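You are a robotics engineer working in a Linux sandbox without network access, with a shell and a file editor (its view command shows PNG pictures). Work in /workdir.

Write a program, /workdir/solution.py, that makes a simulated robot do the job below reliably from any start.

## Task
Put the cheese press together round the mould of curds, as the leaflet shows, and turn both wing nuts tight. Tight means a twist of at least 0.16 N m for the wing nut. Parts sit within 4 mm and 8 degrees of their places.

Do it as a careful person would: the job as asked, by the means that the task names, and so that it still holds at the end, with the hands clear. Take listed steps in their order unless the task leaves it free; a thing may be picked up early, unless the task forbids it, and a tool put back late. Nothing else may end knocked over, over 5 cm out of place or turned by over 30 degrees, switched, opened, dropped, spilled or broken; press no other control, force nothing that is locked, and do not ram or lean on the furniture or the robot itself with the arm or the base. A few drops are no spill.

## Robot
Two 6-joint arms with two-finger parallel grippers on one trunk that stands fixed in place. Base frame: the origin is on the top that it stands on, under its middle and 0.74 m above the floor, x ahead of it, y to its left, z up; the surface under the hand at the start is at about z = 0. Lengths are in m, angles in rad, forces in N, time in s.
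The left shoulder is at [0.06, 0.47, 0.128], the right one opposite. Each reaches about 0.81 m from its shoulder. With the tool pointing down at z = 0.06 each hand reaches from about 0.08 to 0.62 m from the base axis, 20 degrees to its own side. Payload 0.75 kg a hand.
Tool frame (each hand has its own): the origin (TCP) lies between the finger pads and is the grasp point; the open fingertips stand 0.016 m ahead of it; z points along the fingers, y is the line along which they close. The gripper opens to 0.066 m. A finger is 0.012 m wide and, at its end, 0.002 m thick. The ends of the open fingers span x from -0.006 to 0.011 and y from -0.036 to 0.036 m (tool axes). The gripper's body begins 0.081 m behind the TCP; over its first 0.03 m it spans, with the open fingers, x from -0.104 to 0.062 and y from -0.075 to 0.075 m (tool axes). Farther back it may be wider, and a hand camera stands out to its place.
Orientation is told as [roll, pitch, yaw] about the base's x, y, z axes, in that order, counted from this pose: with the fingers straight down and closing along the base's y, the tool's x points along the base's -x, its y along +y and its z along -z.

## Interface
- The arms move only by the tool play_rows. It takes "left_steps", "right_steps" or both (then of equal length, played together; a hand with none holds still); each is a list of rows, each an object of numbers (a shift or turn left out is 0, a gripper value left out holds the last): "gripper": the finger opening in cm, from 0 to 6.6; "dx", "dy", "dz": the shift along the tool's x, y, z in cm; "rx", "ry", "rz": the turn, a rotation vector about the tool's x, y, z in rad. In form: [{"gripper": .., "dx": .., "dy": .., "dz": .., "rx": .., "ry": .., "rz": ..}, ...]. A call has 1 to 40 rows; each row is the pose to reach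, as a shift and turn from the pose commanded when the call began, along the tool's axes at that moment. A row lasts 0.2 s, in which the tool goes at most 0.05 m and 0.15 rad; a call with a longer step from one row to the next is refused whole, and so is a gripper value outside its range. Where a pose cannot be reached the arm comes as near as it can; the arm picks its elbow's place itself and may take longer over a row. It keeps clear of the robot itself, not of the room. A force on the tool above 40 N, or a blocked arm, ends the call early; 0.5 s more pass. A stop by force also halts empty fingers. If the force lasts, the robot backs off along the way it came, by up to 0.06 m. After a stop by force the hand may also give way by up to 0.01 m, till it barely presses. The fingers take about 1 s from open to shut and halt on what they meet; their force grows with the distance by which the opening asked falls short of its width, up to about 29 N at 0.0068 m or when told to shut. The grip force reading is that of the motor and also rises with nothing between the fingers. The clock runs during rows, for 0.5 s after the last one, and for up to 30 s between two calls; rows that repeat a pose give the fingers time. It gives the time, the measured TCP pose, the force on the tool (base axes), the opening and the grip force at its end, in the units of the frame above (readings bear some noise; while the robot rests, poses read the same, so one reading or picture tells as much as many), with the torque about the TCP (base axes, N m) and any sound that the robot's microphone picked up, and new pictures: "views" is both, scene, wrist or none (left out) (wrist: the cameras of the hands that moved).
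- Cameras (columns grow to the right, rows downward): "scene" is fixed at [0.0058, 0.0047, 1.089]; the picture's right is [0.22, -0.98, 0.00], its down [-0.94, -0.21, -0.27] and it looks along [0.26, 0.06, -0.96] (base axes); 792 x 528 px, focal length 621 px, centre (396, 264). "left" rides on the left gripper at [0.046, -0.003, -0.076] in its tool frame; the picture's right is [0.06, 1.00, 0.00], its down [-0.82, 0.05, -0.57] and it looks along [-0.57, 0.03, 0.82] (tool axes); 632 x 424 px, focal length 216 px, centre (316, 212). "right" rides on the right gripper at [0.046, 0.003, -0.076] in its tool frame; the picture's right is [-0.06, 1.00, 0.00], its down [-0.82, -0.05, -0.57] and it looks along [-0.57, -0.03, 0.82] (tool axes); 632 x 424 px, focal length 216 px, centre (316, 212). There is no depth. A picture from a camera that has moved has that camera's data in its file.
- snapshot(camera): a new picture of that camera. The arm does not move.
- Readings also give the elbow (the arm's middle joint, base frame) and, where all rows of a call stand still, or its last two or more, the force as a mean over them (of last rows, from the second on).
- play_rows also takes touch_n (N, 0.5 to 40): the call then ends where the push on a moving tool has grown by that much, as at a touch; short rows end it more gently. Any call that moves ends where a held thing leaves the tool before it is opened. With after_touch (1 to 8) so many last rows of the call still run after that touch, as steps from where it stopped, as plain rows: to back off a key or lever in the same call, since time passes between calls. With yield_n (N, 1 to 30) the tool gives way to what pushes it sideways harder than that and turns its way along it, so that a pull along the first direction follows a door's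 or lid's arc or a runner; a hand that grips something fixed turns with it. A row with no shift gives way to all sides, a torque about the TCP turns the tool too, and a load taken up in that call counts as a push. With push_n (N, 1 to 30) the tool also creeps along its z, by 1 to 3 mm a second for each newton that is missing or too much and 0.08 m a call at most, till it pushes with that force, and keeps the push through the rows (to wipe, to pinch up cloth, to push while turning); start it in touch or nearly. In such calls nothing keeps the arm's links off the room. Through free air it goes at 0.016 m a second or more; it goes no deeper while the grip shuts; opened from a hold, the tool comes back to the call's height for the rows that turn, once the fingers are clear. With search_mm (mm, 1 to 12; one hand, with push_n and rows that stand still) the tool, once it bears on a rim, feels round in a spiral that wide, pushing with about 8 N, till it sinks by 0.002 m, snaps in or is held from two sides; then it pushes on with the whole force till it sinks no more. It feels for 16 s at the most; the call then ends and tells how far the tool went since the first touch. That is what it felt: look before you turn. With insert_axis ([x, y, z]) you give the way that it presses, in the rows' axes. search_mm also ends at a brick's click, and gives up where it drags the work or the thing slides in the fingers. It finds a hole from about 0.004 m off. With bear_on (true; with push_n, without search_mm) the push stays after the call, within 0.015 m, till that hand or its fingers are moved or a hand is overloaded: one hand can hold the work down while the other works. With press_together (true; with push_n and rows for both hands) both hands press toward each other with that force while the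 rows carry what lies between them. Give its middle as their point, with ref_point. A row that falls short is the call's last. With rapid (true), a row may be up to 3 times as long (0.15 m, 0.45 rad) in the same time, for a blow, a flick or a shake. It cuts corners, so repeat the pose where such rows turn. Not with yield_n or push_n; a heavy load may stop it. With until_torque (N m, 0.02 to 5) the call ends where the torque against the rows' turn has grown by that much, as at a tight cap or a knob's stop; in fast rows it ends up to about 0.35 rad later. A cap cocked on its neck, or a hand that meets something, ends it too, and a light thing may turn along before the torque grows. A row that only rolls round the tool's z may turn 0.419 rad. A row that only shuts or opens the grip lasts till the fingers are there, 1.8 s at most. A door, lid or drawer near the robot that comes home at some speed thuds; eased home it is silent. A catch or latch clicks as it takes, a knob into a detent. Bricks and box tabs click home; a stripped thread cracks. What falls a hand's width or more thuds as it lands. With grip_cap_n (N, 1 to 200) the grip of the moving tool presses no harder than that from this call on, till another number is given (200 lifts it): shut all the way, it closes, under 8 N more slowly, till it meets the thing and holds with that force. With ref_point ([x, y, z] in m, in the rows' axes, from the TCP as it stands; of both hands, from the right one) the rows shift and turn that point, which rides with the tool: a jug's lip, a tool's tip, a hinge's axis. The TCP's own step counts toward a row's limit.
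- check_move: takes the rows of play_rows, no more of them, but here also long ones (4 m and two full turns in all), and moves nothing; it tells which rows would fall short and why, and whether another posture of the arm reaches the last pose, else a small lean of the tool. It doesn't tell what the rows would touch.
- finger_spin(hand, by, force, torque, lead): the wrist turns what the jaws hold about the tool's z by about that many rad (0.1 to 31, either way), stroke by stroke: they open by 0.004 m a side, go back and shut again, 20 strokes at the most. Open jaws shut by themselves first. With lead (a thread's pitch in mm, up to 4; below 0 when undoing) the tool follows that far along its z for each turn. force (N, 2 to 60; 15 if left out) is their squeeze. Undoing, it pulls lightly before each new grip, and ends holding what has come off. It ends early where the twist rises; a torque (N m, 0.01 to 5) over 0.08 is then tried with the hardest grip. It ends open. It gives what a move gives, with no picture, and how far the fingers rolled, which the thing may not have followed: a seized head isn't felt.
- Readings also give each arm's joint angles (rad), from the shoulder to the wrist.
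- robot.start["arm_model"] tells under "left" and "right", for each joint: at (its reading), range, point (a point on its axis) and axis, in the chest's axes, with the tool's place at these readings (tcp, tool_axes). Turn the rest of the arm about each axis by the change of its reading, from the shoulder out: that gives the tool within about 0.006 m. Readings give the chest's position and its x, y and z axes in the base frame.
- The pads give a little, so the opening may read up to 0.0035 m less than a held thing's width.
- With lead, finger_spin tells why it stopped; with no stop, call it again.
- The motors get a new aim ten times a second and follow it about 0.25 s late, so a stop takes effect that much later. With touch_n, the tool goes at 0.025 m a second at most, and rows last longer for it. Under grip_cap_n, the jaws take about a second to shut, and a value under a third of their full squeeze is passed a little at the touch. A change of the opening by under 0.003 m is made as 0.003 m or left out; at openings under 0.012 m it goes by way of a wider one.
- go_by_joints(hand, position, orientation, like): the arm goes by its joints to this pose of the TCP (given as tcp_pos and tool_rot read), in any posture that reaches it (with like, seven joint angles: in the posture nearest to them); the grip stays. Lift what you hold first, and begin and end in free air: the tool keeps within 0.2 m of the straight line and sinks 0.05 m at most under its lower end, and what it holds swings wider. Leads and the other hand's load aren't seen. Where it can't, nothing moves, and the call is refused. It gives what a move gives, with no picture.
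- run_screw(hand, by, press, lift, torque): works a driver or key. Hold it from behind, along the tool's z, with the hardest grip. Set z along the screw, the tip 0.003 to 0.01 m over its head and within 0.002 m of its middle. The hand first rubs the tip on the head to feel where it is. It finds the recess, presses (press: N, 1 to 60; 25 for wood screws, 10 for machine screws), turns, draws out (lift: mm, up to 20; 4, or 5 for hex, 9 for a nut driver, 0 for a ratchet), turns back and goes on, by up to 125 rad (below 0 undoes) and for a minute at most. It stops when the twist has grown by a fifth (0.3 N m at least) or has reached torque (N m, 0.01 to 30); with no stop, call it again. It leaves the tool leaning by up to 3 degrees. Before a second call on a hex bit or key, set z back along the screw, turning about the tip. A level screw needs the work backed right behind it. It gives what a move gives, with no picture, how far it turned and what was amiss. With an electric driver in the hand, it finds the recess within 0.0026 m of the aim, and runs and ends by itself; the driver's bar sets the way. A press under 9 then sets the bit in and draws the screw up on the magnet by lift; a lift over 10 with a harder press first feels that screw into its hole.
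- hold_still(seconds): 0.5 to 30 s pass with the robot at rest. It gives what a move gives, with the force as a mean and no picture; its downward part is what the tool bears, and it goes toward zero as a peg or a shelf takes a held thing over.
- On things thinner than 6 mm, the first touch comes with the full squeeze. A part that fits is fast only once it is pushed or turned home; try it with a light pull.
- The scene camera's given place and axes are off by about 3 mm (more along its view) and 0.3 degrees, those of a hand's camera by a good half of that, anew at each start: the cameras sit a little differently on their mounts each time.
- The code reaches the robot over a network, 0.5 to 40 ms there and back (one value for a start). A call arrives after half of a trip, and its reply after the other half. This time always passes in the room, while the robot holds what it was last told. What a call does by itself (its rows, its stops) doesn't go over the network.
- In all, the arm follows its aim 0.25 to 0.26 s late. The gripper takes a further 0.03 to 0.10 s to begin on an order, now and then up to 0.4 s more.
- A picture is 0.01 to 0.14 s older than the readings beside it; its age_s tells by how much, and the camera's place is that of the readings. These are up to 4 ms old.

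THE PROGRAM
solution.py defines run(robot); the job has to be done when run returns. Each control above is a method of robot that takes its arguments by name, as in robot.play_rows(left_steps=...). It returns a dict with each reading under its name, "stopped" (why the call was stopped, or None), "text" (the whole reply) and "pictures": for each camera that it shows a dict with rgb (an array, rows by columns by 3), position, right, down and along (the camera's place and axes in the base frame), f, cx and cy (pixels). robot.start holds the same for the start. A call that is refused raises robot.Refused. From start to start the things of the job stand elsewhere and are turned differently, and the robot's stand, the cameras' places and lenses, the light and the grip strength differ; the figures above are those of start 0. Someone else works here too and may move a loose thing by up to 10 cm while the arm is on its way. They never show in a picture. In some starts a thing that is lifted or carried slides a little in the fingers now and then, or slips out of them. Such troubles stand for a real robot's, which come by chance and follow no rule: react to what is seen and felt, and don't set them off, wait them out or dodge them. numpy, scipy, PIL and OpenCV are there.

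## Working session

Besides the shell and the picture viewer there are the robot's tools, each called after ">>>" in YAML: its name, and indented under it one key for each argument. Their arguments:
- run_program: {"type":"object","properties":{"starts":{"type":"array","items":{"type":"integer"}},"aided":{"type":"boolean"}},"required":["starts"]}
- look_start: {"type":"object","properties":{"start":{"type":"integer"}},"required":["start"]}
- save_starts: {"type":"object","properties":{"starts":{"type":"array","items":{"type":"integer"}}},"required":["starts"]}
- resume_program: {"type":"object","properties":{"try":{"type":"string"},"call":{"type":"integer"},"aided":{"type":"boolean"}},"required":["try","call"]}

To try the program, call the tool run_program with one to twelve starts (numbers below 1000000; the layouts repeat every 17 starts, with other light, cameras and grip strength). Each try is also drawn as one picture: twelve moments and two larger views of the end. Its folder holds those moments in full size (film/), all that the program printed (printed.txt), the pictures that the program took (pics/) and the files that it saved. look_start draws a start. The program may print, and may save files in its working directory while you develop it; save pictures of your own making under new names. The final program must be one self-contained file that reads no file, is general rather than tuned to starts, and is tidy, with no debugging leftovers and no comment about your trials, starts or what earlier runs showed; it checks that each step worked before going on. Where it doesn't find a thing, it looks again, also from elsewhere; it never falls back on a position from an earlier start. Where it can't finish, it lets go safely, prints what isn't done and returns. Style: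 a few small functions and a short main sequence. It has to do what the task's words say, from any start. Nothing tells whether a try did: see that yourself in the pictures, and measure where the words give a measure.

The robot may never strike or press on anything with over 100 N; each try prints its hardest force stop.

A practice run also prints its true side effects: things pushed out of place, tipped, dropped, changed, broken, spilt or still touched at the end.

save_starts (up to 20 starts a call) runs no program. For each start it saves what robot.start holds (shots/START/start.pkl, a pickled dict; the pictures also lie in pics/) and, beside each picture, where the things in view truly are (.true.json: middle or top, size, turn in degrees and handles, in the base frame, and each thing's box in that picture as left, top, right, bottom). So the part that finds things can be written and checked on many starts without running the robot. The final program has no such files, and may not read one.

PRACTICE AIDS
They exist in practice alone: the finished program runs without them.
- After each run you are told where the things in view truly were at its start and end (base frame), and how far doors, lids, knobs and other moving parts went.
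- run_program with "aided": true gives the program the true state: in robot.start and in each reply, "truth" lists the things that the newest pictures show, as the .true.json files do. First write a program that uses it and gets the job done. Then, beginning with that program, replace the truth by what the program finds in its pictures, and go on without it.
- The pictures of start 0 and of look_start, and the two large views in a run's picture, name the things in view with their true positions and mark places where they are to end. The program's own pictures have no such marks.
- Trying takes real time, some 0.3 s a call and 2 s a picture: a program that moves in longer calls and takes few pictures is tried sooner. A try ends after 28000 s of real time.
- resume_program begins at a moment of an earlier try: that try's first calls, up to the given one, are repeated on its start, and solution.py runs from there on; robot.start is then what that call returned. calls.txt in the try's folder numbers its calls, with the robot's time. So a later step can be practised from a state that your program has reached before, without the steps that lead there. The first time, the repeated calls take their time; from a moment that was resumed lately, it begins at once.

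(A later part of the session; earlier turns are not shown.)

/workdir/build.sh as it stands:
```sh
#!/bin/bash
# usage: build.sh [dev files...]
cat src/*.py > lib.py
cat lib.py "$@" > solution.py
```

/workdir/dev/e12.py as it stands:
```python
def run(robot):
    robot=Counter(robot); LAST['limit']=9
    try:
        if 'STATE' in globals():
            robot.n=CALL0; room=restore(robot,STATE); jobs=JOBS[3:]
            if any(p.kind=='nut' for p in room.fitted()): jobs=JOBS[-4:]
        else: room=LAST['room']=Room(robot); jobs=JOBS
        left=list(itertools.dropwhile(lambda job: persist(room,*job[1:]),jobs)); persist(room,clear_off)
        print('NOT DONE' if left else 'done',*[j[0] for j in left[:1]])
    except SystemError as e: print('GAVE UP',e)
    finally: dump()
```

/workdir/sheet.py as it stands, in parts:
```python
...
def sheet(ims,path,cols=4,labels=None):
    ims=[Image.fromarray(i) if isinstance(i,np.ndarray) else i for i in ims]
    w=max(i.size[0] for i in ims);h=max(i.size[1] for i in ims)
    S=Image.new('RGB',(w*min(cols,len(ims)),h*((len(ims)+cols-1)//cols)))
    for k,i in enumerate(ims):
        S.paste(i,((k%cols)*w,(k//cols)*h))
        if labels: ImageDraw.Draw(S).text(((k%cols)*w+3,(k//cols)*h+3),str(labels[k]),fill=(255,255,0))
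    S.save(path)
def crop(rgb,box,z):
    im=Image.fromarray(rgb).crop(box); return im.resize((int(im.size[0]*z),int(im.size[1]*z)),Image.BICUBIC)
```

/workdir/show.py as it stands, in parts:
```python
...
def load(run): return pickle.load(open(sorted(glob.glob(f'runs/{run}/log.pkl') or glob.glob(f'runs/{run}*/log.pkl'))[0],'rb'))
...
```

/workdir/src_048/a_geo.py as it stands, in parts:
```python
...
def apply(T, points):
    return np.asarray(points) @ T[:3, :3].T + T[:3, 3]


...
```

View /workdir/runs/048_start53/film.png

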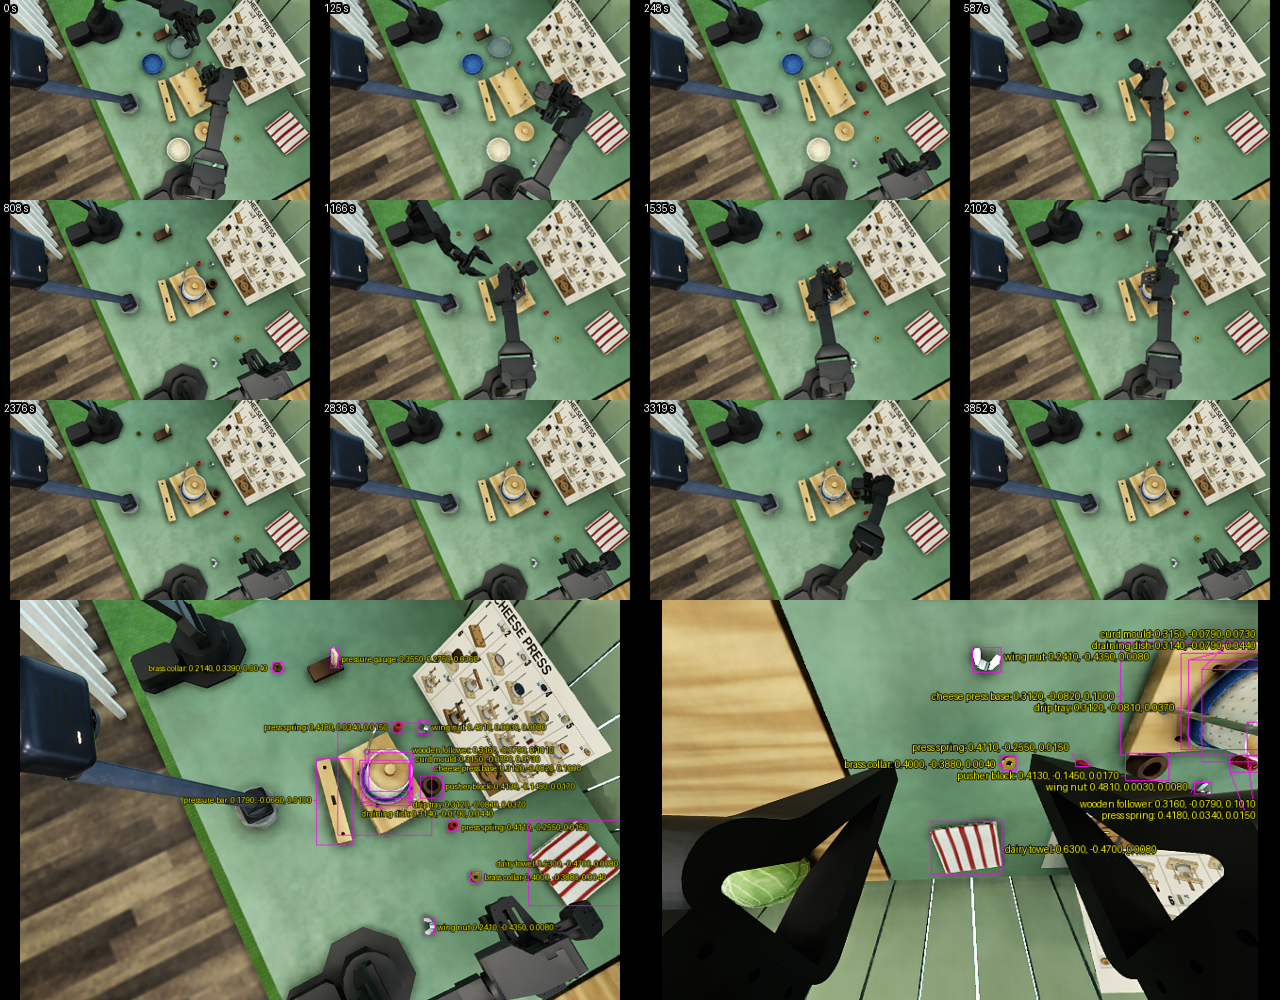

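```bash
cd /workdir && ls runs/048_start53/pics/*.png | awk -F/ '{print $NF}' | sort -n | awk -F_ '$1>325 && $1<430' | tr '\n' ' '; sed -n '345,392p' runs/048_start53/calls.txt | tr '\n' ';'; echo; for f in runs/0[34]*/all.txt; do grep -B40 "left the tool" $f | grep "^##\|left the tool" | cut -c1-130 | sed "s|^|$(dirname $f | cut -d/ -f2) |"; done; cat sheet.py | head -20; python - <<'P'
import pickle
s=pickle.load(open('shots/56/start.pkl','rb'))
for k in s:
    if 'joint' in k or 'tcp' in k: print(k,s[k])
print(s['arm_model']['right']['range'])
import numpy as np
for n in range(34):
    s=pickle.load(open(f'shots/{n}/start.pkl','rb')); print(n,[ (np.round(s[a+'_tcp_pos'],2).tolist(),s[a+'_joint angles'][3],s[a+'_joint angles'][5]) for a in('left','right')])
P
```

```text
326_right.png 342_right.png 345_right.png 349_left.png 351_left.png 373_right.png 374_left.png 378_scene.png 380_right.png 384_right.png 386_right.png 405_scene.png 407_right.png 411_right.png 413_right.png 345 787.0 s play_rows;346 787.0 s snapshot;347 787.8 s play_rows;348 788.5 s play_rows;349 789.2 s play_rows;350 790.0 s play_rows;351 790.7 s play_rows;352 791.4 s play_rows;353 792.1 s play_rows;354 793.7 s play_rows;355 794.6 s play_rows;356 796.0 s play_rows;357 797.9 s play_rows;358 799.4 s hold_still;359 800.7 s play_rows;360 801.6 s play_rows;361 803.4 s play_rows;362 804.1 s go_by_joints;363 808.2 s play_rows;364 808.3 s snapshot;365 815.5 s play_rows;366 815.5 s snapshot;367 822.8 s play_rows;368 823.7 s check_move;369 829.7 s play_rows;370 829.7 s snapshot;371 830.5 s play_rows;372 830.5 s snapshot;373 831.4 s play_rows;374 832.1 s play_rows;375 832.8 s play_rows;376 833.5 s play_rows;377 834.2 s play_rows;378 834.9 s play_rows;379 835.6 s play_rows;380 836.3 s play_rows;381 837.0 s play_rows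;382 837.8 s play_rows;383 839.4 s play_rows;384 840.3 s play_rows;385 841.6 s play_rows;386 843.2 s play_rows;387 844.7 s hold_still;388 845.6 s play_rows;389 846.6 s play_rows;390 848.3 s play_rows;391 849.0 s go_by_joints;392 855.0 s play_rows;
033_start1 SETBACK call 1449 log 119: the right arm was stopped in row 1 (right hand): the held thing left the tool; the commanded pose is no
033_start1 SETBACK call 1556 log 127: the left arm was stopped in row 4 (left hand): the held thing left the tool; the commanded pose is now 
033_start13 ## nut left cost 9.4 pick [9. 0. 0.] put [32. -0.  0.] RELAY
033_start13 SETBACK call 891 log 98: the left arm was stopped in row 1 (left hand): the held thing left the tool; the commanded pose is now th
033_start13 ## nut left cost 3.9 pick [-43.  -0. -38.] put [-45.   0.  52.] 
033_start13 SETBACK call 984 log 108: the left arm was stopped in row 1 (left hand): the held thing left the tool; the commanded pose is now t
034_start13 ## nut left cost 17.0 pick [120.  -0.  14.] put [47. -0. 14.] RELAY
034_start13 ## nut left cost 9.1 pick [-11.  -0.  45.] put [ 98.  -0. -45.] RELAY
034_start13 SETBACK call 1167 log 175: the left arm was stopped in row 1 (left hand): the held thing left the tool; the commanded pose is now 
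035_start13 T 3 setback the right arm was stopped in row 1 (right hand): the held thing left the tool; the commanded pose is now the measured 
035_start13 T 5 setback the left arm was stopped in row 2 (left hand): the held thing left the tool; the commanded pose is now the measured on
035_start13 T 8 setback the left arm was stopped in row 2 (left hand): the held thing left the tool; the commanded pose is now the measured on
035_start3 T 4 setback the left arm was stopped in row 1 (left hand): the held thing left the tool; the commanded pose is now the measured on
036_start13 ## nut left cost 2.7 pick [-94.  -0.  -0.] put [-49.  -0.  -0.] RELAY
036_start13 T 11 setback the left arm was stopped in row 5 (left hand): the held thing left the tool; the commanded pose is now the measured o
037_start11 ## block right cost 3.1 pick [34.  0. 12.] put [19.  0. 12.] 
037_start11 SETBACK call 378 log 65: the right arm was stopped in row 1 (right hand): the held thing left the tool; the commanded pose is now 
038_start7 ## tray left cost 2.4 pick [-29.   4.  12.] put [-25.   4.  12.] 
038_start7 SETBACK call 119 log 31: the left arm was stopped in row 5 (left hand): the held thing left the tool; the commanded pose is now th
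038_start7 ## drag left 0.050 > -0.000 6 [-60.44   0.    60.  ]
038_start7 ## nut right cost 9.2 pick [ -8.  -0. -42.] put [56. 27. 48.] RELAY
038_start7 SETBACK call 939 log 123: the right arm was stopped in row 5 (right hand): the held thing left the tool; the commanded pose is now
043_start42 ## follower right cost 2.5 pick [-1.  0.  0.] put [-22.   0.   0.] 
043_start42 SETBACK call 276 log 51: the right arm was stopped in row 4 (right hand): the held thing left the tool; the commanded pose is now 
043_start48 ## block right cost 2.7 pick [-4.  0. 12.] put [-21.   0.  12.] 
043_start48 SETBACK call 412 log 67: the right arm was stopped in row 8 (right hand): the held thing left the tool; the commanded pose is now 
from PIL import Image, ImageDraw
import numpy as np
def sheet(ims,path,cols=4,labels=None):
    ims=[Image.fromarray(i) if isinstance(i,np.ndarray) else i for i in ims]
    w=max(i.size[0] for i in ims);h=max(i.size[1] for i in ims)
    S=Image.new('RGB',(w*min(cols,len(ims)),h*((len(ims)+cols-1)//cols)))
    for k,i in enumerate(ims):
        S.paste(i,((k%cols)*w,(k//cols)*h))
        if labels: ImageDraw.Draw(S).text(((k%cols)*w+3,(k//cols)*h+3),str(labels[k]),fill=(255,255,0))
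    S.save(path)
def crop(rgb,box,z):
    im=Image.fromarray(rgb).crop(box); return im.resize((int(im.size[0]*z),int(im.size[1]*z)),Image.BICUBIC)
left_tcp_pos [0.3163, 0.1588, 0.2536]
left_joint angles [0.881, 0.175, 0.0, 1.262, 0.0, 1.73, 0.88]
right_tcp_pos [0.2804, -0.0602, 0.2702]
right_joint angles [1.077, 0.463, 0.0, 0.768, 0.002, 1.937, 1.068]
[[-3.05433, 3.05433], [-1.81514, 1.22173], [0.0, 0.0], [0.03491, 3.10669], [-3.05433, 3.05433], [-1.8326, 2.19911], [-3.05433, 3.05433]]
0 [([0.36, 0.21, 0.22], 1.414, 1.611), ([0.34, -0.08, 0.22], 0.892, 1.782)]
1 [([0.32, 0.15, 0.28], 1.126, 1.824), ([0.32, -0.14, 0.22], 1.304, 1.639)]
2 [([0.34, 0.09, 0.22], 1.012, 1.735), ([0.37, -0.2, 0.22], 1.368, 1.618)]
3 [([0.33, 0.25, 0.22], 1.611, 1.571), ([0.34, -0.09, 0.22], 1.012, 1.737)]
4 [([0.3, 0.19, 0.24], 1.449, 1.66), ([0.34, -0.09, 0.22], 0.963, 1.752)]
5 [([0.36, 0.21, 0.22], 1.412, 1.609), ([0.27, -0.1, 0.27], 1.061, 1.827)]
6 [([0.36, 0.22, 0.22], 1.452, 1.6), ([0.33, -0.12, 0.22], 1.19, 1.676)]
7 [([0.31, 0.16, 0.22], 1.405, 1.609), ([0.33, -0.12, 0.22], 1.18, 1.676)]
8 [([0.33, 0.11, 0.22], 1.136, 1.691), ([0.32, -0.13, 0.22], 1.262, 1.653)]
9 [([0.32, 0.14, 0.22], 1.299, 1.641), ([0.32, -0.14, 0.26], 1.114, 1.792)]
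10 [([0.32, 0.27, 0.22], 1.676, 1.562), ([0.34, -0.06, 0.22], 0.759, 1.838)]
11 [([0.34, 0.08, 0.22], 0.883, 1.785), ([0.31, -0.28, 0.33], 1.295, 1.93)]
12 [([0.28, 0.31, 0.33], 1.457, 1.92), ([0.39, -0.47, 0.2], 1.735, 1.492)]
13 [([0.28, 0.35, 0.29], 1.709, 1.791), ([0.39, -0.47, 0.2], 1.735, 1.492)]
14 [([0.32, 0.26, 0.27], 1.51, 1.714), ([0.35, -0.06, 0.22], 0.747, 1.841)]
15 [([0.31, 0.17, 0.29], 1.173, 1.836), ([0.34, -0.1, 0.22], 1.089, 1.707)]
16 [([0.28, 0.21, 0.3], 1.358, 1.829), ([0.29, 0.0, 0.22], 0.429, 1.981)]
17 [([0.31, 0.18, 0.26], 1.326, 1.733), ([0.34, -0.08, 0.22], 0.89, 1.782)]
18 [([0.33, 0.11, 0.24], 1.033, 1.778), ([0.33, -0.13, 0.22], 1.234, 1.662)]
19 [([0.34, 0.1, 0.22], 1.065, 1.716), ([0.29, -0.2, 0.3], 1.309, 1.822)]
20 [([0.34, 0.24, 0.24], 1.484, 1.648), ([0.28, -0.07, 0.28], 0.826, 1.923)]
21 [([0.3, 0.19, 0.3], 1.262, 1.834), ([0.35, -0.06, 0.24], 0.574, 1.963)]
22 [([0.32, 0.16, 0.22], 1.379, 1.616), ([0.33, -0.11, 0.22], 1.115, 1.698)]
23 [([0.31, 0.17, 0.27], 1.246, 1.777), ([0.32, -0.15, 0.22], 1.319, 1.635)]
24 [([0.32, 0.15, 0.22], 1.349, 1.623), ([0.33, -0.12, 0.22], 1.162, 1.681)]
25 [([0.33, 0.12, 0.22], 1.157, 1.684), ([0.32, -0.15, 0.22], 1.356, 1.625)]
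26 [([0.32, 0.14, 0.22], 1.288, 1.644), ([0.32, -0.14, 0.22], 1.29, 1.644)]
27 [([0.43, 0.36, 0.22], 1.471, 1.595), ([0.28, -0.03, 0.26], 0.546, 2.012)]
28 [([0.29, 0.03, 0.26], 0.475, 2.033), ([0.32, -0.27, 0.28], 1.485, 1.765)]
29 [([0.28, 0.35, 0.31], 1.651, 1.838), ([0.39, -0.47, 0.2], 1.735, 1.492)]
30 [([0.32, 0.36, 0.26], 1.724, 1.672), ([0.29, 0.0, 0.22], 0.405, 1.991)]
31 [([0.28, 0.22, 0.29], 1.421, 1.798), ([0.35, -0.04, 0.22], 0.501, 1.951)]
32 [([0.31, 0.18, 0.26], 1.332, 1.731), ([0.34, -0.09, 0.22], 1.004, 1.738)]
33 [([0.38, 0.4, 0.25], 1.592, 1.649), ([0.29, -0.01, 0.22], 0.609, 1.899)]
```

```bash
cd /workdir; for r in 037_start11 043_start48 043_start42 038_start7; do echo == $r; grep -B5 -A6 "left the tool" runs/$r/all.txt | cut -c1-140; done; python - <<'P'
from sheet import *
ims=[Image.open(f'runs/048_start53/pics/{n}.png') for n in ('373_right','380_right','386_right','407_right','411_right','413_right')]
sheet(ims,'v/a.png',3)
P
```

```text
== 037_start11
.   sink [0.38 0.22 0.41] pressed 1.8 [0.4 1.5 3.7]
.   settle 0 [0.38 0.22 0.41]
.at grasp [ 0.38  0.22  0.41  0.   -0.05 -0.03]
.gap 0.0469 0.048
.gap 0.0475 0.048
SETBACK call 378 log 65: the right arm was stopped in row 1 (right hand): the held thing left the tool; the commanded pose is now the measur
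== setback call 378 cpu 107
.   press in scene [-0.01  0.03 -0.17  0.59  0.22  0.07] 0.83/0.78
.[65] scene block [ 246. -226.] lean 0 score 0.65 off 2
.[65] near block [ 244. -226.] lean 0 score 0.86 off 3
.[66] pick block: moved [ 0.09 -0.11 -0.71 -0.16  0.18 -2.17] sup 0.99/0.96 n 158
## block right cost 3.9 pick [68.  0. 22.] put [19.  0. 22.] 
== 043_start48
.   sink [0.72 0.68 1.82] pressed 1.8 [-4.8 -5.1  0.7]
.   settle 2 [0.45 0.29 0.54]
.at grasp [ 0.45  0.29  0.54  0.1  -0.18 -0.01]
.gap 0.0463 0.048
.gap 0.0463 0.048
SETBACK call 412 log 67: the right arm was stopped in row 8 (right hand): the held thing left the tool; the commanded pose is now the measur
== setback call 412 cpu 123
.   press in scene [-0.19 -0.07 -0.11  0.27  0.31  0.01] 0.78/0.77
.[67] scene block [ 379. -269.] lean 0 score 0.54 off 4
.[67] near block [ 381. -269.] lean 0 score 0.83 off 6
.[68] pick block: moved [ 0.12  0.04 -1.04 -0.25 -0.02 -1.17] sup 1.00/1.00 n 148
## block right cost 3.2 pick [26.  0.  0.] put [9. 0. 0.] 
== 043_start42
.   sink [ 0.21 -0.24 -3.16] pressed 1.8 [1.4 2.5 2.7]
.   sink [0.96 0.22 0.62] pressed 1.8 [-1.5 -1.   1.6]
.   settle 2 [-0.12  0.32 -0.96]
.at grasp [-0.12  0.32 -0.96  0.09  0.09 -0.11]
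.gap 0.0245 0.026000000000000002
SETBACK call 276 log 51: the right arm was stopped in row 4 (right hand): the held thing left the tool; the commanded pose is now the measur
== setback call 276 cpu 89
.   press in scene [-0.5  -0.14  1.63 -0.05 -0.   -0.01] 0.84/0.80
.[51] scene follower [ 420. -240.] lean 0 score 0.69 off 5
.[51] near follower [ 420. -239.] lean 0 score 0.67 off 5
.[52] pick follower: moved [-0.01  0.02 -0.26  0.88 -0.01  1.1 ] sup 0.88/0.85 n 311
## follower right cost 2.6 pick [-2.  0. 12.] put [-37.   0.  12.] 
== 038_start7
.   sink [-0.33  0.65 -0.85] pressed 1.8 [-7.2  6.4  3. ]
.   settle 2 [-0.56  0.1   0.01]
.at grasp [-0.56  0.1  -0.84  0.08  0.22  0.17]
.gap 0.002 0.003
.gap 0.002 0.003
SETBACK call 119 log 31: the left arm was stopped in row 5 (left hand): the held thing left the tool; the commanded pose is now the measured
== setback call 119 cpu 61
.   press in scene [ 0.01  0.03  0.75  0.1  -0.04  0.  ] 0.81/0.74
[31] scene tray [399. 117.] lean 0 score 0.31 off 5
[31] near tray [400. 117.] lean 0 score 0.46 off 3
[32] pick tray: moved [ 1.7   0.36 -3.74 -0.06 -0.38 -0.17] sup 0.76/0.49 n 401
## tray left cost 2.6 pick [-104.    4.    0.] put [-40.   4.   0.] 
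--
.   sink [-0.74 -0.21 -4.32] pressed 1.8 [ 6.9 -0.6 12. ]
.   settle 3 [-0.59  0.13 -0.11]
.at grasp [-0.59  0.13 -1.43 -0.07  0.21  0.02]
.gap 0.0095 0.0103
.gap 0.0095 0.0103
SETBACK call 939 log 123: the right arm was stopped in row 5 (right hand): the held thing left the tool; the commanded pose is now the measu
== setback call 939 cpu 222
.   press in scene [0.15 0.05 1.16 0.52 0.44 0.02] 0.75/0.74
.[123] scene nut [ 313. -396.] lean 90 score 0.77 off 6
.[123] near nut [541. 272.] lean 90 score 0.81 off 2
.[124] pick nut: moved [ -0.75   0.2   -1.36  -7.45 -12.83   2.57] sup 0.98/0.95 n 56
.[125] near nut [ 312. -397.] lean 90 score 0.71 off 7
```

View /workdir/v/a.png

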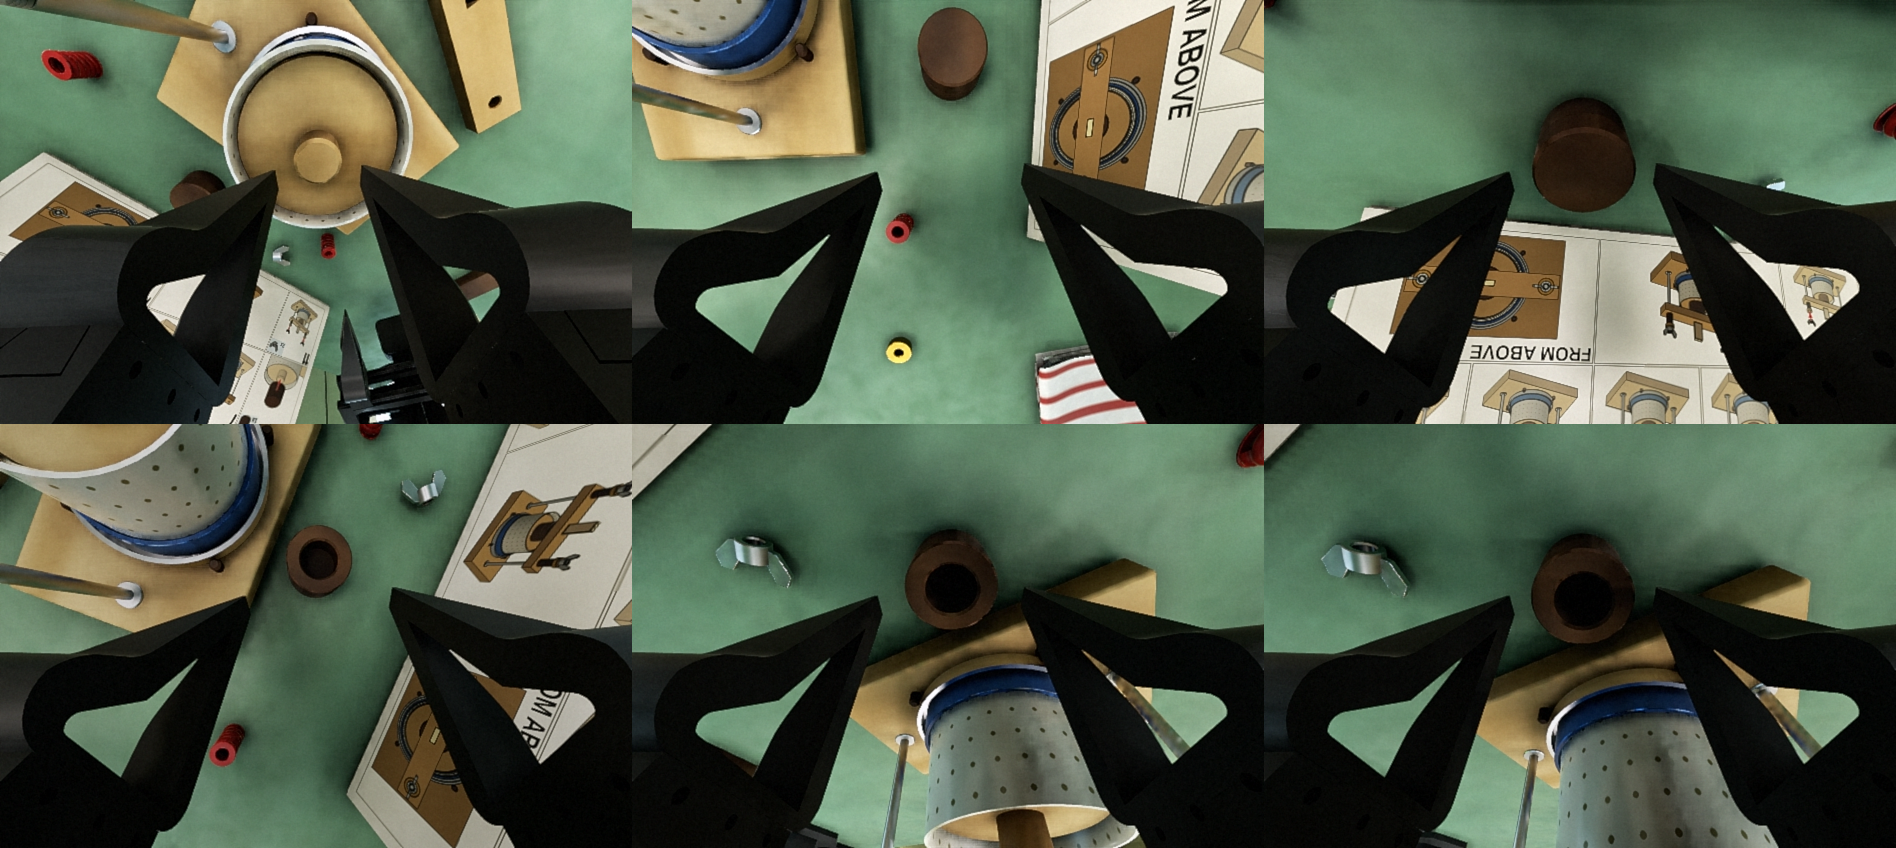

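```bash
cd /workdir && cat > t38.py <<'P'
from t2 import *
from sheet import *
ims=[]
for r in (35,36,38,44,45,46):
    L=pickle.load(open(f'runs/043_start{r}/log.pkl','rb')); n=0
    for e in L:
        if e['fits'][-1][0]=='gauge' and e['tag']=='measure' and n<4:
            for v in e['views'][-2:]:
                im=cv2.imdecode(v['image'],1); c=apply(inv(v['camera']),apply(e['fits'][-1][2],[0,0,.034])); p=v['centre']+v['f']*c[:2]/c[2]; h=int(.05*v['f']/c[2])
                ims.append(crop(im,(int(p[0]-h),int(p[1]-h),int(p[0]+h),int(p[1]+h)),110/h)); n+=1
sheet(ims,'v/a.png',8)
P
./build.sh dev/common.py dev/e12.py; python t38.py; ls v | head -50; grep -h -A14 "gauge" shots/0/pics/000_scene.true.json | head -40 | tr -d ' \n' | cut -c1-1500
```

```text
a.png
b.png
m0.png
m1.png
m2.png
s.png
s2.png
{"time_s":0.0,"things":[{"name":"cheesepressbase","centre":[0.403,0.064,0.1],"size":[0.224,0.144,0.199],"yaw":-2.0,"tilt":0,"foot_top_z":[0.0,0.199],"box":[358,116,465,277]},{"name":"driptray","centre":[0.453,0.24,0.007],"size":[0.126,0.126,0.013],"yaw":-72.0,"tilt":0,"foot_top_z":[0.0,0.013],"box":[296,142,360,199]},{"name":"drainingdish","centre":[0.222,0.278,0.011],"size":[0.113,0.113,0.022],"yaw":-42.0,"tilt":0,"foot_top_z":[0.0,0.022],"box":[241,246,306,310]},{"name":"curdmould","centre":[0.354,-0.346,0.035],"size":[0.104,0.104,0.07],"yaw":22.0,"tilt":0,"foot_top_z":[0.0,0.07],"box":[602,246,675,311]},{"name":"woodenfollower","centre":[0.465,-0.198,0.015],"size":[0.096,0.096,0.03],"yaw":-154.0,"tilt":0,"foot_top_z":[0.0,0.03],"box":[563,186,584,213]},{"name":"pusherblock","centre":[0.073,-0.169,0.017],"size":[0.048,0.048,0.034],"yaw":125.0,"tilt":0,"foot_top_z":[0.0,0.034],"box":[490,404,522,434]},{"name":"pressurebar","centre":[0.213,-0.013,0.01],"size":[0.216,0.036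,0.02],"yaw":-100.0,"tilt":0,"foot_top_z":[0.0,0.02],"box":[371,285,494,353]},{"name":"pressuregauge","centre":[0.405,0.375,0.036],"size":[0.024,0.008,0.068],"yaw":-90.0,"tilt":0,"foot_top_z":[0.002,0.07],"box":[236,158,257,178]},{"name":"pressspring","centre":[0.336,0.482,0.015],"size":[0.019,0.019,0.03],"yaw":-72.0,"tilt":0,"foot_top_z":[0.0,0.03],"box":[178,191,192,203]},{"name":"brasscollar","centre":[0.28,0.445,0.004],"size":[0.025,0.025,0.008],"yaw":-169.0,"tilt":0,"foot_top_z":[0.0,0.008],"box":[188,22
```

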